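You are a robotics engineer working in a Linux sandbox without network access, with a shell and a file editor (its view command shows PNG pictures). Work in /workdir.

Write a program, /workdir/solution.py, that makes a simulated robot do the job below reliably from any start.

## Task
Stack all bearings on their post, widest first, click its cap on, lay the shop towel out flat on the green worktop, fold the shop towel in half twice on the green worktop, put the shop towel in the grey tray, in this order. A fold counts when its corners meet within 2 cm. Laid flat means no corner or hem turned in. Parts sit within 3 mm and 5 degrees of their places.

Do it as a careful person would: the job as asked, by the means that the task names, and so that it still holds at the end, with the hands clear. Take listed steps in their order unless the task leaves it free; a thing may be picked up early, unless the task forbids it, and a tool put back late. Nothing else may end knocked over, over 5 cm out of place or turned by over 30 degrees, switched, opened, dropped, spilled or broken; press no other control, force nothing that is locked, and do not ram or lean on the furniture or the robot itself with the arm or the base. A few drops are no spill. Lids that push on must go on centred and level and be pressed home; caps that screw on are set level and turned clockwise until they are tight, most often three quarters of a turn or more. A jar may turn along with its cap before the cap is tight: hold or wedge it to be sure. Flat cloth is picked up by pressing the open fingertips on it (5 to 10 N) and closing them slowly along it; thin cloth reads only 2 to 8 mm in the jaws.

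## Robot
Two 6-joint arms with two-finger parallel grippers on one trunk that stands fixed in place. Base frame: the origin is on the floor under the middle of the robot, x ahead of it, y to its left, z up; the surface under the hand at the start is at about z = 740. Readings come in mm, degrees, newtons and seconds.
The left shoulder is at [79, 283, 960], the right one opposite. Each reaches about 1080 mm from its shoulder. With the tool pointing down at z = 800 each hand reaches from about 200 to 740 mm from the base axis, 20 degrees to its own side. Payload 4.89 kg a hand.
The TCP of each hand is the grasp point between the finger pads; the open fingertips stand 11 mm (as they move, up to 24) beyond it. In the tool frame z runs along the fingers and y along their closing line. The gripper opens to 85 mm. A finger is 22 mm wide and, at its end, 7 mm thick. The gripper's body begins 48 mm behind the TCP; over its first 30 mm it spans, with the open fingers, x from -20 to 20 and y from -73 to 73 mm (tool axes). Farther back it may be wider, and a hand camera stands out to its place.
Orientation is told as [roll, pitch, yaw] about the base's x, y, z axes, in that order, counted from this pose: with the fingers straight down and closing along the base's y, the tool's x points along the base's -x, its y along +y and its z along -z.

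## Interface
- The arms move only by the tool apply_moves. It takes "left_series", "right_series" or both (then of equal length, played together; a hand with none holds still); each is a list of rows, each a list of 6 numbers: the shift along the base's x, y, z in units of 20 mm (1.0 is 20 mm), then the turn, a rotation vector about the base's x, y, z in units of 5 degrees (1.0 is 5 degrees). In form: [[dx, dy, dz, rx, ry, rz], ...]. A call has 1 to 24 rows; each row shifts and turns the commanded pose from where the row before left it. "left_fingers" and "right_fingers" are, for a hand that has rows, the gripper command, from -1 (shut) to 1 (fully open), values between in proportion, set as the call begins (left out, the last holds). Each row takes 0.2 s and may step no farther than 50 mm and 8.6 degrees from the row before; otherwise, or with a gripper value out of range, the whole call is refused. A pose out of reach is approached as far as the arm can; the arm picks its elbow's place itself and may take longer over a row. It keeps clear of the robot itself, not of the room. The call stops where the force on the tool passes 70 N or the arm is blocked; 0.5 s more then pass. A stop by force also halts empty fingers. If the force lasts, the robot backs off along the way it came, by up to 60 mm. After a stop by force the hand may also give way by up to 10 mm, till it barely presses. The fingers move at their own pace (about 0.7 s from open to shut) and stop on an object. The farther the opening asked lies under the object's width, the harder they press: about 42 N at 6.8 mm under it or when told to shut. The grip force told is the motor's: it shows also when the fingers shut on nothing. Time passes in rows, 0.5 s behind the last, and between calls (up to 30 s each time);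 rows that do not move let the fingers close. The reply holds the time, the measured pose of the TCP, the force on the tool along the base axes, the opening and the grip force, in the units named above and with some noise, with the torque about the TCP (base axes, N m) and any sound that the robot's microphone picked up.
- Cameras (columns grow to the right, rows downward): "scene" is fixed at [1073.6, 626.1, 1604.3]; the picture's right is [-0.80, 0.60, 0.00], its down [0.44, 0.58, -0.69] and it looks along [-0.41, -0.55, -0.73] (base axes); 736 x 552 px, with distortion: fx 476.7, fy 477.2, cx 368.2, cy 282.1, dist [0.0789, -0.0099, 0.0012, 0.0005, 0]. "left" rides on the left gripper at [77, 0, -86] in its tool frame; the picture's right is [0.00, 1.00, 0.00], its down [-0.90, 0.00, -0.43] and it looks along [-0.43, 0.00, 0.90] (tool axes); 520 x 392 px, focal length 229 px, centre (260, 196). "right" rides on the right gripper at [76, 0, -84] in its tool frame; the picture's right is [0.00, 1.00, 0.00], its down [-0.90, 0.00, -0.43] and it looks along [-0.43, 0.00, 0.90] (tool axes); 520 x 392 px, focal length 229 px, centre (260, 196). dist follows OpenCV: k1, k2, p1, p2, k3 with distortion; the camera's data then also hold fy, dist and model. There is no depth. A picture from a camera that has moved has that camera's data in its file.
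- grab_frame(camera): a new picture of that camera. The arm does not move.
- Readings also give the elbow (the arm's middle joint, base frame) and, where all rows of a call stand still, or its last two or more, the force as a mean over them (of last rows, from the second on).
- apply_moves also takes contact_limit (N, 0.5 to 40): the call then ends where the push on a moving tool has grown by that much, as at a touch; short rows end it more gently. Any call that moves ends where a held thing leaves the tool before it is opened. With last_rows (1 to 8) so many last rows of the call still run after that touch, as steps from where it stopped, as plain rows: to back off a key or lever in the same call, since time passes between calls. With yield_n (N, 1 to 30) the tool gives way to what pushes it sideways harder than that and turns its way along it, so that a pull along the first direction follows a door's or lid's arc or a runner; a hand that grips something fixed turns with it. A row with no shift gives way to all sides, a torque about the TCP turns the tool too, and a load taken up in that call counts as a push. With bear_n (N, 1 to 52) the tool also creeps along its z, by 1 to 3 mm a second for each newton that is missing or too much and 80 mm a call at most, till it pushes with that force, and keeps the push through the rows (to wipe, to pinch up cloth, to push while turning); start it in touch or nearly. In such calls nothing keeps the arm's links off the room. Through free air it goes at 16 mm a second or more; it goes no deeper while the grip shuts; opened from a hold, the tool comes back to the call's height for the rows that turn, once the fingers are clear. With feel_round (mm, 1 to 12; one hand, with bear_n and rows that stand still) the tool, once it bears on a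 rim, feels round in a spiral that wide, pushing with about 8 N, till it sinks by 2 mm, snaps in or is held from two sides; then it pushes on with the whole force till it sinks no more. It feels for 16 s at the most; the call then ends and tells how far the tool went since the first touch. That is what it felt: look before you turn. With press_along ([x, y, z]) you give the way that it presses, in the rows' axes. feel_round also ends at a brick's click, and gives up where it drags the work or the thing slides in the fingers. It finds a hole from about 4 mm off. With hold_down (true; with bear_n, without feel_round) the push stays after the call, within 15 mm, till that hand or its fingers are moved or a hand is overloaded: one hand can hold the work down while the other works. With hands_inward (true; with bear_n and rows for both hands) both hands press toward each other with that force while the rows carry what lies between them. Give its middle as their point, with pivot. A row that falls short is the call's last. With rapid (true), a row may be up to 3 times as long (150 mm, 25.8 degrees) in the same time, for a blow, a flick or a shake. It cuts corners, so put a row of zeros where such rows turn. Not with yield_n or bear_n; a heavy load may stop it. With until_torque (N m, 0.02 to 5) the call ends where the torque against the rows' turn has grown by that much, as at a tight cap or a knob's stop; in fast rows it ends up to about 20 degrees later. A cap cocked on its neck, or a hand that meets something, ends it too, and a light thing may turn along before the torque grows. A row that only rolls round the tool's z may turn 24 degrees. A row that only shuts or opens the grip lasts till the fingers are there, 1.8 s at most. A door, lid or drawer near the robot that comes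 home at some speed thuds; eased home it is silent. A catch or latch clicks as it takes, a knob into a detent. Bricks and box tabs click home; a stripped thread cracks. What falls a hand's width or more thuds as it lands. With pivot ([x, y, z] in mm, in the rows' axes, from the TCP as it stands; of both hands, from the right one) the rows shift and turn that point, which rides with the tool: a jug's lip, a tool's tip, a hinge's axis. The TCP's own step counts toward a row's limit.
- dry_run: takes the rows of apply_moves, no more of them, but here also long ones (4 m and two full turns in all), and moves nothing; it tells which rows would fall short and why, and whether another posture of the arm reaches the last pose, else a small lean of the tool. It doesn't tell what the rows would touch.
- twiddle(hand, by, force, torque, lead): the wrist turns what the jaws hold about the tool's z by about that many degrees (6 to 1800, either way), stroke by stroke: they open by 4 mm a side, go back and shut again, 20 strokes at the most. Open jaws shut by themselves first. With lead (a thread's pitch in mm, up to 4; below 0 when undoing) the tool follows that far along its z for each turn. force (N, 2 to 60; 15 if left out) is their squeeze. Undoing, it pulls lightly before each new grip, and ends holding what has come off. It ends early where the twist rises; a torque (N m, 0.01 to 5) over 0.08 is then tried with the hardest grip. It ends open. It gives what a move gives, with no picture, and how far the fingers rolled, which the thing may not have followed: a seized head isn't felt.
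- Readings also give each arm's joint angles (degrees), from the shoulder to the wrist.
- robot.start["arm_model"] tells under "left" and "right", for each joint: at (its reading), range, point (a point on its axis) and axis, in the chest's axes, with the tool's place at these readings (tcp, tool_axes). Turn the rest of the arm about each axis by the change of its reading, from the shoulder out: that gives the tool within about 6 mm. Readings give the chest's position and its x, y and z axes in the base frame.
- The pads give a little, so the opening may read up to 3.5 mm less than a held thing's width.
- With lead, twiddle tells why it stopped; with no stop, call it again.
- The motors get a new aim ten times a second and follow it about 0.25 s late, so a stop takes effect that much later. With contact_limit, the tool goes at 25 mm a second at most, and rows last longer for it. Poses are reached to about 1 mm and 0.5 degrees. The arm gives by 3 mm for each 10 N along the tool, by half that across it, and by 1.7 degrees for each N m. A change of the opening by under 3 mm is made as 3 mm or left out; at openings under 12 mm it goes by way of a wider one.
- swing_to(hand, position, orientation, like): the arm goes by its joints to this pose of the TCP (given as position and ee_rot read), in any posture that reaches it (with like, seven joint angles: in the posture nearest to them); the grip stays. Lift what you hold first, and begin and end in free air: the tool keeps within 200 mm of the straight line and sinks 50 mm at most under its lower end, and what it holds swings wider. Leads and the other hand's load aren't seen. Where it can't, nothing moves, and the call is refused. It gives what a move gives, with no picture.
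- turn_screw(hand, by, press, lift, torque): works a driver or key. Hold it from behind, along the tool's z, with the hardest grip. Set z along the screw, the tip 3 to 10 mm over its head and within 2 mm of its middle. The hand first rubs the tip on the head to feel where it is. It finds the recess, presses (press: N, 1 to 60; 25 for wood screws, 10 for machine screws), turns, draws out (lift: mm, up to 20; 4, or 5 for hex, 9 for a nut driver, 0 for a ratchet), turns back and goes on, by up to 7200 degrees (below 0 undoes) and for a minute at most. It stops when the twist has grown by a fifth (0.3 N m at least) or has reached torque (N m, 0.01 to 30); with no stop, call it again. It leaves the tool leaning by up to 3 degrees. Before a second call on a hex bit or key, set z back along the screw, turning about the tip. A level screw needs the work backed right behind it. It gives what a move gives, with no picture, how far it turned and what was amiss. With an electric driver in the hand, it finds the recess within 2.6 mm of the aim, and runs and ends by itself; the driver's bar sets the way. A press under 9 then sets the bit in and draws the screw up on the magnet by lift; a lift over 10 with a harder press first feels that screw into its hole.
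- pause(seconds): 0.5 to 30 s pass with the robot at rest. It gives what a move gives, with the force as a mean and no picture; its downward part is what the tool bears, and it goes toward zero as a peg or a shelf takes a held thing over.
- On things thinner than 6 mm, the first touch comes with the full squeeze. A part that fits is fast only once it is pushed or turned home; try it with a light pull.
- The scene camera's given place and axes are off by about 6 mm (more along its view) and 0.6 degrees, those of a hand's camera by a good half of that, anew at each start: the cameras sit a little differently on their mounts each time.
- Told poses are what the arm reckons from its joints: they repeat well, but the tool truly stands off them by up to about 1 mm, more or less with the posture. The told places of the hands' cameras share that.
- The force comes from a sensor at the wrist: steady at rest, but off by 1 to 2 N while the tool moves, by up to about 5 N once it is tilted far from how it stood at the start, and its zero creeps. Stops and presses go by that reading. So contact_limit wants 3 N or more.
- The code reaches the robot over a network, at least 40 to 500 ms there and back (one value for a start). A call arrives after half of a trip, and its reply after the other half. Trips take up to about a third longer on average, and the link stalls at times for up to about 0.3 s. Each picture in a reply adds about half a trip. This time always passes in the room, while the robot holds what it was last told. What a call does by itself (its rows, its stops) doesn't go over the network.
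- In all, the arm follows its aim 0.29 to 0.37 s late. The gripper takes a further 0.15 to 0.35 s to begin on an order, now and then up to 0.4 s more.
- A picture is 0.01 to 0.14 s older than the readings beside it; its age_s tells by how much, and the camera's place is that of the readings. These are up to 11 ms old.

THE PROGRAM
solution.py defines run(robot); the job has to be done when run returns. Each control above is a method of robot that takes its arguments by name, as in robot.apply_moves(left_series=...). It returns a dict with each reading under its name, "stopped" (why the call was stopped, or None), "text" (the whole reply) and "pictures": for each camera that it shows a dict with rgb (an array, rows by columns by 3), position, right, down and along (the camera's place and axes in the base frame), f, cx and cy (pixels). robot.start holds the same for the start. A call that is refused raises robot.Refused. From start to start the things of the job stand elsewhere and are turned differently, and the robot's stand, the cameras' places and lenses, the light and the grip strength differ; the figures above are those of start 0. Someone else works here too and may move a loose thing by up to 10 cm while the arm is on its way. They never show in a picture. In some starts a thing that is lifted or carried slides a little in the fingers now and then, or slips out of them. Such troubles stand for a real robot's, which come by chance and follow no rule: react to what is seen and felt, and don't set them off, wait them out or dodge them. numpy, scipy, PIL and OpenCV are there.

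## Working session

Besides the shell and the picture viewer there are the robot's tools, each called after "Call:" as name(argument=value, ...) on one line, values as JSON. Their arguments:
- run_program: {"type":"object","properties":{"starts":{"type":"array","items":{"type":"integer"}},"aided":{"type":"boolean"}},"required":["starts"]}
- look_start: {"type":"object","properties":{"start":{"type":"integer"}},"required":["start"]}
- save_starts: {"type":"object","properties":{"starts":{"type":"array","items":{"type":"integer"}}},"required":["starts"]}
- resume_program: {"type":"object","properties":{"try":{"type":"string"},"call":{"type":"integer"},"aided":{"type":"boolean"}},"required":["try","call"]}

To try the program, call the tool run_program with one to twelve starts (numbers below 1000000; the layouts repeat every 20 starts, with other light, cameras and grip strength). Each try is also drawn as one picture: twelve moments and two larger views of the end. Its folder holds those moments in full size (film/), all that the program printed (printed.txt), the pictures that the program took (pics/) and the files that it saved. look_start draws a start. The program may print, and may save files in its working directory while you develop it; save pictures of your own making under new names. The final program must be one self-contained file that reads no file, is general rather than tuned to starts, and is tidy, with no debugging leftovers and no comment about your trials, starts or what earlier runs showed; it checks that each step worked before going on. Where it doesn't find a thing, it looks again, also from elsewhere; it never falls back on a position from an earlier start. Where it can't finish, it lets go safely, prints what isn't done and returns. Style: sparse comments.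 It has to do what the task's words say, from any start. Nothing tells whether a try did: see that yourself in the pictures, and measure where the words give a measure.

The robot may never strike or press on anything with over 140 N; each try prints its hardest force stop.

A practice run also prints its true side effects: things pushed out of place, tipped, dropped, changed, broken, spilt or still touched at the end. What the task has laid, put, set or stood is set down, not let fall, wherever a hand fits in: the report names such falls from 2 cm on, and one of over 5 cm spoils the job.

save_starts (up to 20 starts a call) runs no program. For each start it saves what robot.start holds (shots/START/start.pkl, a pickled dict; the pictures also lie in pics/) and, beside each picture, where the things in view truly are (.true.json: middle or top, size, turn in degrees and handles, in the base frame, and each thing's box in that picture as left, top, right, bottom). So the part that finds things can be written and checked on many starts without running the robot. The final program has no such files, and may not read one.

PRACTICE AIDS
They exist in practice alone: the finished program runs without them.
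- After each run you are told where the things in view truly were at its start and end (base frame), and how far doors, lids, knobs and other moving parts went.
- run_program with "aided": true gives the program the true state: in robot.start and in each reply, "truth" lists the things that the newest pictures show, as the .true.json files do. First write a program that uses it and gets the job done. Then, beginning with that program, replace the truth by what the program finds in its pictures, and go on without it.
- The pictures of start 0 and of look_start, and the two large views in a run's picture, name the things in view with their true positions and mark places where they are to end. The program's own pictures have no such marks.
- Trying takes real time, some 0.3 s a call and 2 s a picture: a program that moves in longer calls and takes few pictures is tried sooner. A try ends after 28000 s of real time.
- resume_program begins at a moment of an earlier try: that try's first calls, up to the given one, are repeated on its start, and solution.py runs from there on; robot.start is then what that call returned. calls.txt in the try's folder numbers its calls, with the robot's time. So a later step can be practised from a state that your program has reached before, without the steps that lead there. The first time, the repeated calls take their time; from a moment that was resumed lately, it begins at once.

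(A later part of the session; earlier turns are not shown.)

View /workdir/pics/m.png

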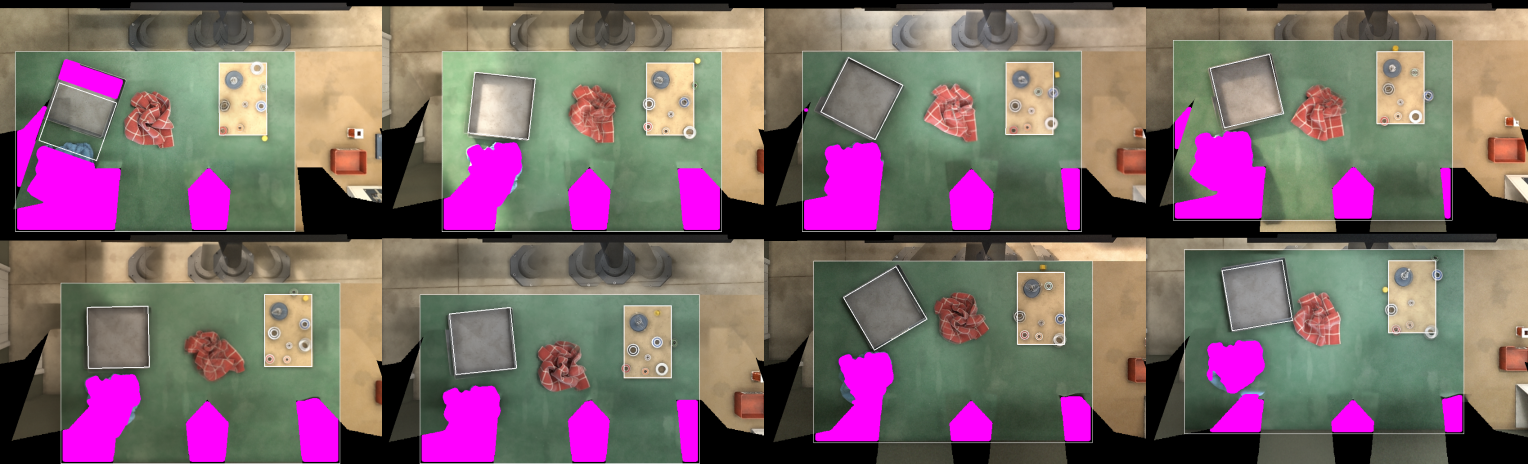

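```bash
cd /workdir && ls && wc -l src/* dev/*.py && cat dev/build.sh && cat src/p0_head.py src/p1_rig.py
```

```text
dev
pics
runs
shots
solution.py
src
start0
   110 src/p0_head.py
   126 src/p1_rig.py
   188 src/p2_view.py
   291 src/p3_parts.py
   380 src/p4_stack.py
   153 src/p5_cloth.py
   168 src/p6_towel.py
   170 src/p7_flat.py
   191 src/p8_fold.py
    53 dev/base0.py
    65 dev/dbg.py
   107 dev/exp2.py
    29 dev/exp3.py
    24 dev/exp_common.py
    32 dev/fake.py
    32 dev/layouts.py
     6 dev/load.py
    39 dev/m10.py
   102 dev/m11.py
    39 dev/m12.py
    40 dev/m13.py
    33 dev/m14.py
    42 dev/m15.py
    93 dev/m20.py
    21 dev/m21.py
    16 dev/m30.py
    21 dev/m8.py
    28 dev/m9.py
    45 dev/main_exp4.py
    15 dev/mont.py
   313 dev/old2_p6.py
   351 dev/old3_p6.py
   251 dev/old_p3.py
   144 dev/old_p5.py
   222 dev/old_p6.py
    25 dev/smoke.py
    12 dev/t_bench.py
    53 dev/t_cal.py
    11 dev/t_cap.py
    21 dev/t_cap2.py
    18 dev/t_cap3.py
    12 dev/t_close.py
    10 dev/t_cloth.py
    14 dev/t_corner.py
    16 dev/t_fing.py
    14 dev/t_frame.py
    12 dev/t_part.py
     9 dev/t_pk.py
    20 dev/t_ring.py
    23 dev/t_seal.py
    15 dev/t_tray.py
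    14 dev/t_zoom.py
  4239 total
#!/bin/bash
# usage: build.sh main.py  (debug build)
cd /workdir; cat dev/dbg.py src/p[0-8]*.py ${1:-src/p9_main.py} > solution.py; python3 -c "import ast;ast.parse(open('solution.py').read())"; date
"""Stack the bearings, cap the post, then flatten, fold and put away the shop towel."""
import itertools
from types import SimpleNamespace as Item

import cv2
import numpy as np
from scipy import ndimage
from scipy.optimize import least_squares, linear_sum_assignment
from scipy.signal import fftconvolve
from scipy.spatial.transform import Rotation

HANDS = ("left", "right")
SIDE = {"left": 1, "right": -1}
WIDE_OPEN = dict.fromkeys(HANDS, 85)
FINGERS_DOWN = np.diag([-1.0, 1.0, -1.0])
UP = np.array([0.0, 0.0, 1.0])
TOP = 740.0


class Unfinished(Exception):
    """A step of the job cannot be completed."""


def norm(v):
    return float(np.linalg.norm(v))


def unit(v):
    return np.asarray(v, float) / max(norm(v), 1e-9)


def wrap(angle, period=360.0):
    return (angle + period / 2) % period - period / 2


def heading(v):
    return float(np.degrees(np.arctan2(v[1], v[0])))


def direction(angle):
    return np.array([np.cos(np.radians(angle)), np.sin(np.radians(angle))])


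def perp(v):
    return np.array([-v[1], v[0]])


def scatter(points):
    return max(norm(a - b) for a, b in itertools.combinations(points, 2))


def pose(xy, z, yaw=0.0, pitch=0.0, roll=0.0):
    return np.array([xy[0], xy[1], z, roll, pitch, yaw], float)


def axes(p):
    return Rotation.from_euler("xyz", p[3:], degrees=True).as_matrix() @ FINGERS_DOWN


def oriented(position, tool, yaw):
    """The pose with these tool axes, its yaw counted near a given one."""
    angles = Rotation.from_matrix(tool @ FINGERS_DOWN).as_euler("xyz", degrees=True)
    return np.r_[position, angles[:2], yaw + wrap(angles[2] - yaw)]


def placed(p, grasped, point):
    """The pose moved so that a point given in the tool frame comes to a place."""
    return np.r_[point - axes(p) @ grasped, p[3:]]


def slant(normal):
    return float(np.degrees(np.arccos(np.clip(normal[2], -1, 1))))


def shifted(p, dx=0.0, dy=0.0, dz=0.0):
    return p + np.array([dx, dy, dz, 0, 0, 0])


def at_height(p, z):
    return shifted(p, dz=z - p[2])


def eased(n):
    t = np.arange(1, n + 1) / n
    return t - 0.7 * np.sin(2 * np.pi * t) / (2 * np.pi)


def tip_reach(opening):
    """How far the fingertips stand beyond the TCP; they swing on 57 mm links."""
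    return 57 * np.sqrt(1 - (opening / 114 - 0.105) ** 2) - 32.7


def tips(p, opening=0.0):
    return p[:3] + tip_reach(opening) * axes(p)[:, 2]


def by_tips(xy, z, yaw, pitch=0.0, roll=0.0):
    """The pose that brings the shut fingertips to a point."""
    p = pose(xy, z, yaw, pitch, roll)
    return shifted(p, *(-tip_reach(0) * axes(p)[:, 2]))


def backed(p, distance):
    return shifted(p, *(-distance * axes(p)[:, 2]))


def turned(v, angle):
    return v[0] * direction(angle) + v[1] * direction(angle + 90)


# Balls that wrap a hand above its fingers: middles in the tool frame, and radii.
HAND_BALLS = np.array([(0, 0, -15, 22), (0, 48, -62, 27), (0, -48, -62, 27), (0, 0, -110, 48), (0, 0, -170, 50),
                       (0, 0, -230, 55), (50, 0, -110, 25), (77, 0, -92, 27)], float)


def balls(p):
    return p[:3] + HAND_BALLS[:, :3] @ axes(p).T


def hands_apart(left, right):
    gaps = np.linalg.norm(balls(left)[:, None] - balls(right), axis=-1) - HAND_BALLS[:, 3:] - HAND_BALLS[:, 3]
    return gaps.min() > 6


class Rig:
    """The two arms, driven by absolute poses [x, y, z, roll, pitch, yaw]."""

    def __init__(self, robot):
        self.robot = robot
        self.state = robot.start
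        self.sounds = ""
        self.mount = {hand: np.zeros(6) for hand in HANDS}

    def pose(self, hand):
        p = np.array([*self.state[hand + "_position"], *self.state[hand + "_ee_rot"]], float)
        arm = -SIDE[hand] * self.state[hand + "_joint angles"][0]
        p[5] = arm + wrap(p[5] - arm)
        return p

    def opening(self, hand):
        return self.state[hand + "_opening"]

    def force(self, hand):
        return np.array(self.state.get(hand + "_mean force", self.state[hand + "_ft_force"]), float)

    @staticmethod
    def neutral_yaw(hand, xy):
        """The yaw at which the wrist is in the middle of its travel."""
        arm = np.asarray(xy[:2]) - (60, 420 * SIDE[hand])
        return heading(arm) + SIDE[hand] * np.degrees(np.arcsin(min(0.9, 127 / norm(arm))))

    def rows(self, ways, step, turn):
        """Rows that take each hand through its poses, all hands in step."""
        ways = {hand: [self.pose(hand), *np.atleast_2d(way)] for hand, way in ways.items()}
        rows = {hand: [] for hand in ways}
        for k in range(len(next(iter(ways.values()))) - 1):
            legs = [way[k + 1] - way[k] for way in ways.values()]
            n = int(max(np.ceil(max(norm(d[:3]) / step, 1.15 * norm(d[3:]) / turn, 1)) for d in legs))
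            for hand, way in ways.items():
                points = np.linspace(way[k], way[k + 1], n + 1)
                    twist = Rotation.from_matrix(axes(b) @ axes(a).T).as_rotvec(degrees=True)
                    rows[hand].append([float(v) for v in (*(b[:3] - a[:3]) / 20, *twist / 5)])
        return rows

    def play(self, rows, fingers=None, **options):
        count = len(next(iter(rows.values())))
        for first in range(0, count, 24):
            call = {hand + "_series": series[first:first + 24] for hand, series in rows.items()}
            for hand, opening in (fingers or {}).items():
                call[hand + "_fingers"] = float(np.clip(opening / 42.5 - 1, -1, 1))
            self.state = self.robot.apply_moves(**call, **options)
            self.sounds += str(self.state.get("heard", ""))
            dbg_move(self, rows, fingers, options)
            if self.state["stopped"]:
                return False
        return True

    def move(self, ways, fingers=None, step=48.0, turn=8.4, **options):
        """True unless the move was stopped on the way."""
        return self.play(self.rows(ways, step, turn), fingers, **options)

    def travel(self, ways, fingers=None):
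        """A brisk move through free air; True if every hand got there."""
        self.move(ways, fingers, step=70.0, turn=18.0, rapid=True)
        return self.arrived(ways)

    def follow(self, ways):
        """Moves along paths to their ends, even if a hand loses its load on the way."""
        for _ in range(3):
            self.move(ways)
            if self.arrived(ways):
                return True
            gone = np.argmin(sum(np.linalg.norm(np.array(way) - self.pose(hand), axis=1) for hand, way in ways.items()))
            ways = {hand: way[min(gone + 1, len(way) - 1):] for hand, way in ways.items()}
        return False

    def arrived(self, ways, within=8.0):
        return all(norm(self.pose(hand) - np.atleast_2d(way)[-1]) < within for hand, way in ways.items())

    def stay(self, hands, rows=1, fingers=None, **options):
        return self.play({hand: [[0.0] * 6] * rows for hand in hands}, fingers, **options)

    def grip(self, fingers, **options):
        return self.stay(fingers, 1, fingers, **options)

    def reaches(self, ways):
        """Whether the arms could follow these poses, clear of each other."""
        legs = len(np.atleast_2d(next(iter(ways.values()))))
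        left, right = (np.vstack([self.pose(hand), ways.get(hand, [self.pose(hand)] * legs)]) for hand in HANDS)
        for k, t in itertools.product(range(legs), (0.25, 0.5, 0.75, 1.0)):
            if not hands_apart(left[k] + t * (left[k + 1] - left[k]), right[k] + t * (right[k + 1] - right[k])):
                dbg("   hands meet", k, t)
                return False
        for step, turn in ((150, 45), (300, 90), (900, 170)):
            rows = self.rows(ways, step, turn)
            if len(next(iter(rows.values()))) <= max(24, legs):
                break
        try:
            reply = self.robot.dry_run(**{hand + "_series": series for hand, series in rows.items()})
        except self.robot.Refused:
            return False
        dbg_if("fall short" in reply["text"], "   dry:", reply["text"][:170])
        return "fall short" not in reply["text"]

    def calibrate(self, hand):
        """Finds how the hand's camera sits, unless that is known; the fingers must be fully open."""
        if not self.mount[hand].any():
            self.mount[hand] = self.look(hand).mount_error()

    def look(self, hand):
        reply = self.robot.grab_frame(camera=hand)
        dbg_truth(reply)
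        return View(reply["pictures"][hand], self.pose(hand), self.opening(hand)).remounted(self.mount[hand])
```

```bash
cd /workdir && cat src/p2_view.py src/p3_parts.py
```

```text
# Edges of a finger pad in the tool frame: their ends, and the side that looks brighter.
PAD_EDGES = (((11.2, 43.95, -23), (11.2, 43.95, 8), (0, 1, 0)),
             ((11.2, 49.17, -23), (11.2, 49.17, -3), (0, -1, 0)),
             ((11.2, 45.2, -26.45), (11.2, 48.0, -26.45), (0, 0, 1)),
             ((-7, 42.5, 10.72), (7, 42.5, 10.72), (0, 0, 1)),
             ((-10.48, 42.5, -20), (-10.48, 42.5, 6), (-1, 0, 0)))
# Half of the open gripper's outline in its camera's picture, from the middle column.
GRIPPER = np.array([(0, 350), (-68, 350), (-66, 215), (-108, 215), (-160, 276), (-262, 294), (-262, 400)])


def slope(image, pixels, normals):
    """How much an image rises over one pixel along the normals."""
    ends = [pixels + way * normals for way in (0.5, -0.5)]
    high, low = (ndimage.map_coordinates(image, [p[..., 1], p[..., 0]], order=3, mode="nearest", prefilter=False)
                 for p in ends)
    return high - low


class View:
    """A picture from a hand camera, with the geometry to go between pixels and the base frame."""

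    def __init__(self, picture, tool, opening):
        self.picture, self.tool, self.opening = picture, tool, opening
        self.rgb = np.asarray(picture["rgb"])
        self.cache = None
        self.free = np.pad(np.full(np.subtract(self.rgb.shape[:2], 2), 255, np.uint8), 1)
        cv2.fillPoly(self.free, [np.vstack([GRIPPER, GRIPPER[::-1] * (-1, 1)]) + (260, 0)], 0)
        self.focal = np.array([picture["f"], picture.get("fy", picture["f"])], float)
        self.centre = np.array([picture["cx"], picture["cy"]], float) - 0.5
        self.origin = np.array(picture["position"], float)
        self.frame = np.array([picture["right"], picture["down"], picture["along"]], float)

    def remounted(self, mount):
        """The same picture for a camera shifted (mm) and turned (degrees) in its own axes."""
        view = View(self.picture, self.tool, self.opening)
        view.origin = view.origin + mount[:3] @ view.frame
        view.frame = Rotation.from_rotvec(mount[3:], degrees=True).as_matrix().T @ view.frame
        return view

    def mount_error(self):
        """How the camera sits on its mount, from the edges of the fully open finger pads in the picture."""
        points, along, brighter = [], [], []
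        for mirror in (np.array([1, 1, 1]), np.array([1, -1, 1])):
            for a, b, normal in PAD_EDGES:
                for point in np.linspace(a, b, 7):
                    points.append(self.tool[:3] + axes(self.tool) @ (point * mirror))
                    along.append(axes(self.tool) @ (unit(np.subtract(b, a)) * mirror))
                    brighter.append(axes(self.tool) @ (normal * mirror))
        points = np.array(points)
        pixels = self.project(points)
        normals = np.array([unit(perp(t)) for t in self.project(points + along) - pixels])
        normals *= np.sign(((self.project(points + brighter) - pixels) * normals).sum(1))[:, None]
        grey = cv2.GaussianBlur(self.rgb.astype(np.float32).mean(-1), (0, 0), 0.7)
        shifts = np.array(list(itertools.product(range(-20, 21), repeat=2)))
        for finger in np.split(np.arange(len(points)), 2):
            fits = np.clip(slope(grey, pixels[finger] + shifts[:, None], normals[finger]), -8, 8).sum(1)
            pixels[finger] += shifts[fits.argmax()]
        mount = np.zeros(6)
        for reach in (2.5, 1.5, 1.5):
            steps = np.arange(-reach, reach + 0.01, 0.05)
            profile = slope(grey, pixels[:, None] + steps[:, None] * normals[:, None], normals[:, None])
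            peak = profile.argmax(1)
            clear = (peak > 0) & (peak < len(steps) - 1) & (profile.max(1) > 2.5)
            seen = pixels + steps[peak][:, None] * normals

            def misfit(m):
                off = ((self.remounted(m).project(points) - seen) * normals).sum(1)
                return np.r_[off[clear] / 0.4, m / (2.5, 2.5, 4.5, 0.22, 0.22, 0.22)]

            mount = least_squares(misfit, mount, loss="soft_l1").x
            pixels = self.remounted(mount).project(points)
        return mount * (clear.mean() > 0.75)

    def project(self, points):
        local = (np.asarray(points, float) - self.origin) @ self.frame.T
        return self.centre + self.focal * local[..., :2] / np.maximum(local[..., 2:], 1e-3)

    def on_plane(self, pixels, z):
        flat = (np.asarray(pixels, float) - self.centre) / self.focal
        rays = np.concatenate([flat, np.ones_like(flat[..., :1])], -1) @ self.frame
        return self.origin + rays * ((z - self.origin[2]) / np.minimum(rays[..., 2:], -1e-3))

    def hide(self, point, radius):
        """Leaves a held thing out of the picture."""
        size = radius * self.focal[0] / norm(point - self.origin)
        cv2.circle(self.free, [int(v) for v in self.project(point)], int(size), 0, -1)
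        self.cache = None

    def tones(self):
        """Smoothed logarithms of the colours; not a number where the gripper is in the way."""
        if self.cache is None:
            self.cache = np.log(cv2.GaussianBlur(self.rgb.astype(np.float32), (0, 0), 0.6) + 30)
            self.cache[self.free == 0] = np.nan
        return self.cache

    def sample(self, points, image=None, mode=cv2.INTER_LINEAR):
        pixels = np.clip(self.project(points), -9, 2000).astype(np.float32)
        return cv2.remap(self.rgb if image is None else image, pixels[..., 0], pixels[..., 1], mode, None, cv2.BORDER_REPLICATE)


class Plan:
    """A top view of a level plane, put together from views; rows run along x, columns along y."""

    def __init__(self, views, low, high, z, scale=1.0):
        self.low, self.scale = np.array(low, float), scale
        grid = np.meshgrid(*(np.arange(a, b, scale) for a, b in zip(low, high)), indexing="ij")
        points = np.stack([*grid, np.full(grid[0].shape, float(z))], -1).astype(np.float32)
        total = np.zeros(points.shape, np.float32)
        weight = np.zeros(points.shape[:2], np.float32)
        for view in views:
            fade = np.clip(cv2.distanceTransform(view.free, cv2.DIST_L2, 3) / 12, 0, 1)
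            near = (300 / np.linalg.norm(points - view.origin, axis=-1)) ** 24
            share = (view.sample(points, fade) ** 3 * near).astype(np.float32)
            total += share[..., None] * view.sample(points, mode=cv2.INTER_CUBIC)
            weight += share
        self.seen = weight > 1e-20
        self.rgb = total / np.maximum(weight, 1e-20)[..., None]

    def place(self, cells):
        return self.low + np.asarray(cells, float) * self.scale

    def cell(self, xy):
        return (np.asarray(xy, float) - self.low) / self.scale

    def values(self, image, xy):
        cells = self.cell(xy)
        return ndimage.map_coordinates(image, [cells[..., 0], cells[..., 1]], order=1, output=float)

    def outline(self, mask):
        contours = cv2.findContours(mask.astype(np.uint8), cv2.RETR_EXTERNAL, cv2.CHAIN_APPROX_NONE)[0]
        return self.place(max(contours, key=cv2.contourArea)[:, 0, ::-1])


def chroma(rgb, blur=1.0):
    """Red against green, green against blue (both as shares of the brightness), and the brightness."""
    f = cv2.GaussianBlur(np.asarray(rgb, np.float32), (0, 0), blur)
    light = f.sum(-1) + 15
    return (f[..., 0] - f[..., 1]) / light, (f[..., 1] - f[..., 2]) / light, light / 3


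def morph(mask, operation, size):
    disc = cv2.getStructuringElement(cv2.MORPH_ELLIPSE, (int(size) | 1, int(size) | 1))
    return cv2.morphologyEx(mask.astype(np.uint8), operation, disc) > 0


def largest(mask):
    labels, count = ndimage.label(mask)
    if count == 0:
        return mask
    return labels == 1 + np.argmax(np.bincount(labels.ravel())[1:])


def rectangle(points):
    """The smallest rectangle round the points: middle, unit axes (the first nearest to x), sides."""
    centre, sides, angle = cv2.minAreaRect(np.asarray(points, np.float32))
    first = direction(wrap(angle, 90))
    if abs(first @ direction(angle)) < 0.7:
        sides = sides[::-1]
    return Item(centre=np.array(centre), axes=np.array([first, perp(first)]), sides=np.array(sides))


def edge_strength(view, points, normals, reach=0.0):
    """The colour step across runs of four points of each guessed outline; not a number where hidden."""
    half = max(reach, 0.8 * norm(points[0].mean(0) - view.origin) / view.focal[0])
    step = view.sample(points + half * normals, view.tones()) - view.sample(points - half * normals, view.tones())
    return np.sqrt(np.linalg.norm(step.reshape(len(points), -1, 4, 3).mean(2), axis=-1))


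def support(strengths):
    """The mean strength along each guess, lower where little of it is seen."""
    strengths = np.hstack(strengths)
    return np.nansum(strengths, 1) / np.maximum(np.isfinite(strengths).sum(1), 24)


def climb(score, start, spread, rounds=12, count=150):
    """A random search that closes in on the best guess; gives it and its score."""
    chance = np.random.default_rng(0)
    middle, cloud = np.array(start, float), np.diag(np.square(spread)) + 1e-9
    best = middle
    for _ in range(rounds):
        guesses = np.vstack([best, middle, chance.multivariate_normal(middle, cloud, count, check_valid="ignore")])
        values = score(guesses)
        good = guesses[np.argsort(-values)[:count // 12]]
        cloud = 0.25 * cloud + 0.75 * (good - middle).T @ (good - middle) / len(good)
        middle, best = good.mean(0), good[0]
    return best, float(values.max())


# Each seal's look is given in logarithms: red over green, green over blue, brightness.
BEARINGS = [Item(name=name + "-sealed bearing", width=width, bore=bore, height=height, seal=seal)
            for name, width, bore, height, seal in (
                ("white", 55, 30, 13, (0.01, 0.02, 5.6)), ("black", 52, 25, 15, (0.04, 0.05, 4.6)),
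                ("blue", 47, 20, 14, (-0.18, -0.3, 5.0)), ("red", 40, 17, 12, (0.58, 0.08, 4.95)),
                ("green", 35, 15, 11, (-0.22, 0.2, 4.8)), ("orange", 32, 12, 10, (0.33, 0.36, 5.25)),
                ("brown", 26, 10, 8, (0.15, 0.1, 4.95)))]
CAP = Item(name="cap", width=24, height=18)
POST = Item(width=80, foot=14, tip=96, outline=((40, 0), (28, 42), (20, 65), (16, 102)))
BOARD = Item(sides=np.array([320.0, 210.0]), height=9)
TRAY = Item(sides=np.array([271.0, 271.0]), height=34, floor=4)
DECK = TOP + BOARD.height
RIM = TOP + TRAY.height


def spokes(normals, count=32):
    """Unit vectors all round each normal."""
    u = np.cross(np.where(abs(normals[:, 1:2]) < 0.9, (0, 1, 0), (1, 0, 0)), normals)
    u /= np.linalg.norm(u, axis=1, keepdims=True)
    angles = np.linspace(0, 2 * np.pi, count, endpoint=False)[:, None]
    return u[:, None] * np.cos(angles) + np.cross(normals, u)[:, None] * np.sin(angles)


def leaning(slopes):
    normals = np.c_[slopes, np.ones(len(slopes))]
    return normals / np.linalg.norm(normals, axis=1, keepdims=True)


def face_support(views, part, guesses):
    """How well a bearing's four circles and its seal show, for guesses of the middle and slope of its face."""
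    radii = (part.bore + (part.width - part.bore) * np.array([0, 0.28, 0.715, 1])) / 2 + (0.7, 0, 0, -0.5)
    round_about = spokes(leaning(guesses[:, 3:]))
    out = np.tile(round_about, (1, 4, 1))
    points = guesses[:, None, :3] + np.repeat(radii, 32)[:, None] * out
    seal = guesses[:, None, :3] + radii[1:3].mean() * round_about
    tones = np.hstack([view.sample(seal, view.tones()) for view in views])
    looks = np.dstack([-np.diff(tones), tones.mean(-1)])
    likeness = np.clip(0.5 - np.linalg.norm((looks - part.seal) * (1, 1, 0.3), axis=-1), 0, 0.42)
    return support([edge_strength(view, points, out) for view in views]) + 0.8 * support([likeness])


def fit_face(views, part, top, spread, normal=UP, rounds=12):
    """The middle and the normal of a bearing's upper face near a guess, and how clearly it shows."""
    shift, rise, tilt = spread
    start, spread = np.r_[top, normal[:2] / normal[2]], np.array([shift, shift, rise, tilt, tilt])
    best, score = climb(lambda guesses: face_support(views, part, guesses)
                        - 0.002 * np.square((guesses - start) / spread).sum(1), start, spread, rounds)
    normal = leaning(best[None, 3:])[0]
    return Item(part=part, top=best[:3], foot=best[:3] - part.height * normal, normal=normal, score=score)


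def round_spots(views, low, high, count):
    """Places that circular edges run round, the clearest first."""
    offsets = np.arange(-27, 28)[:, None] + 1j * np.arange(-27, 28)
    kernel = np.exp(-2j * np.angle(offsets)) * ((abs(offsets) > 3) & (abs(offsets) < 27)) / (abs(offsets) + 3)
    heat = 0
    for view in views:
        plan = Plan([view], low, high, DECK + 11)
        tones = np.log(cv2.GaussianBlur(plan.rgb, (0, 0), 0.7) + 30)
        edges = ((np.gradient(tones, axis=0) + 1j * np.gradient(tones, axis=1)) ** 2).sum(-1)
        edges *= morph(plan.seen, cv2.MORPH_ERODE, 7) / np.sqrt(abs(edges) + 0.002)
        heat = np.maximum(heat, ndimage.gaussian_filter(fftconvolve(edges, kernel, "same").real, 1.0))
    peaks = np.argwhere((heat == ndimage.maximum_filter(heat, 31)) & (heat > 2.0))
    return plan.place(sorted(peaks, key=lambda cell: -heat[tuple(cell)])[:count])


COMPASS = np.array([direction(angle) for angle in range(0, 360, 15)])


def cap_patch(view, near, within):
    """The cap's yellow patch in a view: where it lies, and how far it extends each way in pixels; or None."""
    tones = np.log(cv2.GaussianBlur(view.rgb.astype(np.float32), (0, 0), 0.6) + 15)
    yellow, red = tones[..., 1] - tones[..., 2], tones[..., 0] - tones[..., 1]
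    labels, count = ndimage.label(morph((yellow > 0.58) & (red > -0.05) & (red < 0.5 * yellow), cv2.MORPH_OPEN, 3))
    for label in 1 + np.argsort(-np.bincount(labels.ravel(), minlength=count + 1)[1:])[:8]:
        patch = labels == label
        place = view.on_plane(np.argwhere(patch).mean(0)[::-1], near[2])
        area = patch.sum() * (norm(place - view.origin) / view.focal[0]) ** 2
        about = morph(patch, cv2.MORPH_DILATE, 7)
        if norm(place - near) < within and 230 < area < 1100 and view.free[patch].all():
            blue = np.exp(-yellow)
            level = (np.median(blue[patch]) + np.median(blue[morph(about, cv2.MORPH_DILATE, 5) & ~about])) / 2
            fine = cv2.resize((level - blue) * about - 0.1 * ~about, None, fx=3, fy=3)
            pixels = (np.argwhere(largest(fine > 0))[:, ::-1] - 1) / 3
            return Item(place=place, extents=(pixels @ COMPASS.T).max(0) + 0.1)
    return None


def fit_cap(views, near, within, axes_to_try=(UP,)):
    """The cap's middle and axis from its outlines, or None; the axis may yet point to either end."""
    seen = [(view, patch) for view in views if (patch := cap_patch(view, near, within))]
    if not seen:
        return None
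    rims = np.array([(12, 7.8), (10.8, 9), (12, -7.8), (10.8, -9)])

    def misfit(guess):
        axis = unit(guess[3:])
        points = (guess[:3] + rims[:, :1, None] * spokes(axis[None]) + rims[:, 1:, None] * axis).reshape(-1, 3)
        off = [(view.project(points) @ COMPASS.T).max(0) - patch.extents for view, patch in seen]
        return np.r_[np.concatenate(off) / 0.4, norm(guess[3:]) - 1, (guess[2] - near[2]) / 4]

    fits = [least_squares(misfit, np.r_[seen[0][1].place, unit(axis + (0.05, 0.03, 0.02))], loss="soft_l1", max_nfev=40)
            for axis in axes_to_try]
    best = min(fits, key=lambda fit: fit.cost)
    return cap_at(best.x[:3], unit(best.x[3:]) * np.copysign(1, best.x[5]), best.cost / len(best.fun))


def cap_at(centre, normal, misfit=0.0):
    half = CAP.height / 2 * normal
    return Item(part=CAP, centre=centre, normal=normal, top=centre + half, foot=centre - half, misfit=misfit)


def closed_end_first(views, cap):
    """The cap with its normal pointing out of the closed end, as told by the end that is seen best."""
    view, way = max(itertools.product(views, (1, -1)), key=lambda c: c[1] * unit(c[0].origin - cap.centre) @ cap.normal)
    end = cap.centre + way * CAP.height / 2 * cap.normal
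    light = view.sample(end + np.array([1.5, 3.0, 6.5, 8.0])[:, None, None] * spokes(cap.normal[None]), view.tones())
    light = light[..., :2].mean(-1)
    contrast = np.nanmean(abs(light[:2] - np.nanmedian(light[2:])))
    dbg("   end contrast", contrast, way, way * unit(view.origin - cap.centre) @ cap.normal)
    return cap_at(cap.centre, cap.normal * (-way if contrast > 0.09 else way), cap.misfit)


def fit_post(views, place, spread=1.5):
    """Where the post's blue foot stands near a guess of the middle of its top, and how clearly its rim shows."""
    out = spokes(UP[None], 64)

    def score(guesses):
        rim = np.c_[guesses, np.full(len(guesses), place[2] - 0.5)][:, None] + POST.width / 2 * out
        steps = []
        for view in views:
            points = rim - (POST.foot - 1) * UP * (((view.origin - rim) * out).sum(-1, keepdims=True) > 0)
            half = 1.0 * norm(place - view.origin) / view.focal[0]
            step = view.sample(points + half * out, view.tones()) - view.sample(points - half * out, view.tones())
            steps.append(np.clip(step[..., 0] - step[..., 2], 0, None))
        return support(steps)

    best, clarity = climb(score, place[:2], (spread, spread), 8)
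    return np.r_[best, place[2]], clarity


def blue_disc(plan):
    """The middle of the patch that looks most like the post's foot."""
    red, yellow, _ = chroma(plan.rgb)
    blue = (red + yellow < -0.015) & (yellow < 0.01) & plan.seen
    reach = int(62 / plan.scale)
    radius = plan.scale * np.hypot(*np.ogrid[-reach:reach + 1, -reach:reach + 1])
    kernel = 1.0 * ((radius > 24) & (radius < POST.width / 2)) - 0.5 * ((radius > 44) & (radius < 62))
    heat = fftconvolve(blue * 1.0, kernel, "same")
    return plan.place(np.unravel_index(heat.argmax(), heat.shape))


def fit_box(views, box, guesses):
    """The place of a box of known size that stands out best from the green, near one of the guesses [x, y, yaw]."""
    along = np.linspace(-0.45, 0.45, 20)[:, None]
    normals = np.repeat([(1, 0), (0, 1), (-1, 0), (0, -1)], 20, 0)
    outline = (normals / 2 + np.tile(along, (4, 1)) * normals[:, ::-1]) * box.sides

    def score(boxes, reach):
        turn = np.exp(1j * np.radians(boxes[:, 2:]))
        points, out = (boxes[:, :2] @ (1, 1j))[:, None] + turn * (outline @ (1, 1j)), turn * (normals @ (1, 1j))
        points = np.dstack([points.real, points.imag, np.full(points.shape, TOP)])
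        out = np.dstack([out.real, out.imag, 0 * out.real])
        steps = []
        for view in views:
            edge = points + box.height * UP * (((view.origin - points) * out).sum(-1, keepdims=True) < 0)
            beyond, within = (view.sample(edge + way * reach * out, view.tones()) for way in (1, -1))
            steps.append(np.clip((beyond - within) @ (-1.0, 1.2, -0.2), -0.1, 0.24))
        return support(steps)

    best = guesses[score(np.array(guesses), 16).argmax()]
    for reach in (12, 5, 2):
        best = climb(lambda boxes: score(boxes, reach), best, (reach, reach, reach / 3), 6)[0]
    first = direction(best[2])
    return Item(centre=best[:2], axes=np.array([first, perp(first)]), sides=box.sides, yaw=best[2],
                score=score(best[None], 6)[0])


def outside(box, xy):
    """How far places lie outside a rectangle; below zero within it."""
    beyond = abs((np.asarray(xy)[..., :2] - box.centre) @ box.axes.T) - box.sides / 2
    return np.linalg.norm(np.maximum(beyond, 0), axis=-1) + np.minimum(beyond.max(-1), 0)


def greens(plan):
    red, yellow, _ = chroma(plan.rgb)
    return (yellow - red > 0.07) & (red < -0.015) & (yellow > 0.01) & plan.seen


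def overview(rig):
    """Views of the whole worktop from both hands."""
    views = []
    for left, right, pitch in (((500, 330), (500, -130), 18), ((720, 170), (720, -330), 8), ((480, 60), (500, -560), 18)):
        rig.travel({"left": pose(left, 1100, 0, pitch), "right": pose(right, 1100, 0, pitch)}, WIDE_OPEN)
        for hand in HANDS:
            rig.calibrate(hand)
            views.append(rig.look(hand))
    dbg_views("overview", views, mount=rig.mount)
    return views


class Bench:
    """Where the worktop and the fixed things on it are, from an overview."""

    def __init__(self, views):
        area = (120, -1000), (1150, 700), TOP, 2.0
        self.plan = plan = Plan(views, *area)
        bare = largest(morph(np.any([greens(Plan([view], *area)) for view in views], 0), cv2.MORPH_OPEN, 5))
        if bare.sum() < 4e4:
            raise Unfinished("the green worktop is not in sight")
        cells = np.argwhere(bare)
        rows, columns = bare[bare.sum(1) > 100], bare[:, bare.sum(0) > 100]
        near = plan.place((np.percentile(columns.argmax(0), 25), np.percentile(rows.argmax(1), 25)))
        far = plan.place((cells[:, 0].max(), rows.shape[1] - np.percentile(rows[:, ::-1].argmax(1), 25)))
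        self.front = near[0]
        self.worktop = Item(centre=(near + far) / 2, axes=np.eye(2), sides=far - near)
        self.places = plan.place(np.moveaxis(np.indices(bare.shape), 0, -1))
        covered = ~bare & (outside(self.worktop, self.places) < -6)
        red, yellow, _ = chroma(plan.rgb, 2)
        warmth = red + yellow - np.median((red + yellow)[bare])
        towel = morph((red > 0.1) & (yellow < 0.5 * red), cv2.MORPH_OPEN, 3)
        towel = morph(largest(morph(towel, cv2.MORPH_CLOSE, 11)), cv2.MORPH_DILATE, 25)
        self.board = fit_box(views, BOARD, self.guesses(covered & ~towel & (warmth > 0.085) & (yellow > 0.05)))
        self.tray = fit_box(views, TRAY, self.guesses(covered & (abs(warmth - 0.03) < 0.05)))
        other = covered & ~towel & (outside(self.board, self.places) > 45) & (outside(self.tray, self.places) > 15)
        self.room = 2.0 * ndimage.distance_transform_edt(~morph(other, cv2.MORPH_OPEN, 9))
        self.post = None
        self.find_post(views)

    def guesses(self, mask):
        mask = ndimage.binary_fill_holes(largest(morph(mask, cv2.MORPH_OPEN, 5)))
        if mask.sum() < 4000:
            raise Unfinished("the board or the tray is not in sight")
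        return [[*rectangle(self.places[mask]).centre, yaw] for yaw in range(0, 180, 6)]

    def floor(self, xy):
        return DECK if outside(self.board, xy) < 0 else TOP + TRAY.floor * (outside(self.tray, xy) < 0)

    def find_tray(self, views):
        """Notes the tray's new place and gives True, if the views show that it was moved."""
        known = np.r_[self.tray.centre, self.tray.yaw]
        steps = range(-112, 113, 16)
        near, far = (fit_box(views, TRAY, known + np.array(list(offsets)))
                     for offsets in ([(0, 0, 0)], itertools.product(steps, steps, range(-42, 43, 7))))
        found = far if far.score > near.score + 0.03 else near
        moved = found.score > 0.12 and (norm(found.centre - known[:2]) > 12 or abs(found.yaw - known[2]) > 5)
        dbg("   tray", known, near.centre, near.score * 100, far.centre, far.score * 100, moved)
        if moved:
            self.tray = found
        return moved

    def find_post(self, views):
        """Notes the middle of the top of the post's foot, if the views show it."""
        guess = blue_disc(Plan(views, self.board.centre - 270, self.board.centre + 270, DECK + POST.foot, 1.5))
        post, clarity = fit_post(views, np.r_[guess, self.floor(guess) + POST.foot], 3.0)
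        dbg("   post", post, clarity)
        if clarity > 0.12:
            self.post = post
        elif self.post is None:
            raise Unfinished("the post is not in sight")
        return clarity > 0.12

    def gap(self, p, opening, loose=(), post=True):
        """How far a hand at this pose keeps off the things on the worktop; loose ones are (place, radius, top)."""
        pads = [(x, way * (opening / 2 + 3.5), tip_reach(opening) - back, 4)
                for way in (1, -1) for x in (-7, 0, 7) for back in (4, 16, 30)]
        shape = np.vstack([pads, HAND_BALLS[1:]])
        middles = p[:3] + shape[:, :3] @ axes(p).T
        xy = middles[:, :2]
        if post:
            loose = [*loose, *((self.post, radius, self.post[2] + top) for radius, top in POST.outline)]
        things = [(outside(self.board, xy), DECK), (abs(outside(self.tray, xy) + 3) - 3, RIM),
                  (self.plan.values(self.room, xy) + 0.5, TOP + 60),
                  *((np.linalg.norm(xy - place[:2], axis=1) - radius, top) for place, radius, top in loose)]
        return min((np.hypot(np.maximum(aside, 0), np.maximum(middles[:, 2] - top, 0)) - shape[:, 3]).min()
                   for aside, top in things)

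    def clear(self, p, opening):
        return self.gap(p, opening) > 0.5

    def clearance(self, xy):
        """How far places on the worktop lie from the things on it and from its edge."""
        return np.min([outside(self.board, xy), outside(self.tray, xy), -outside(self.worktop, xy),
                       self.plan.values(self.room, xy)], 0)

    def place_for(self, length, width, margin):
        """The middle for a sheet between board and tray, as far toward the robot's middle as the margin allows."""
        x = max(425, self.front + 25) + length / 2
        edges = np.array([(along, side * width / 2) for along in np.linspace(-length / 2, length / 2, 21) for side in (1, -1)])
        places = [np.array([x, y]) for y in np.arange(self.tray.centre[1] + width / 2, self.board.centre[1] - width / 2)]
        return max(places, key=lambda place: min(self.clearance(place + edges).min(), margin) - 0.02 * abs(place[1]))
```

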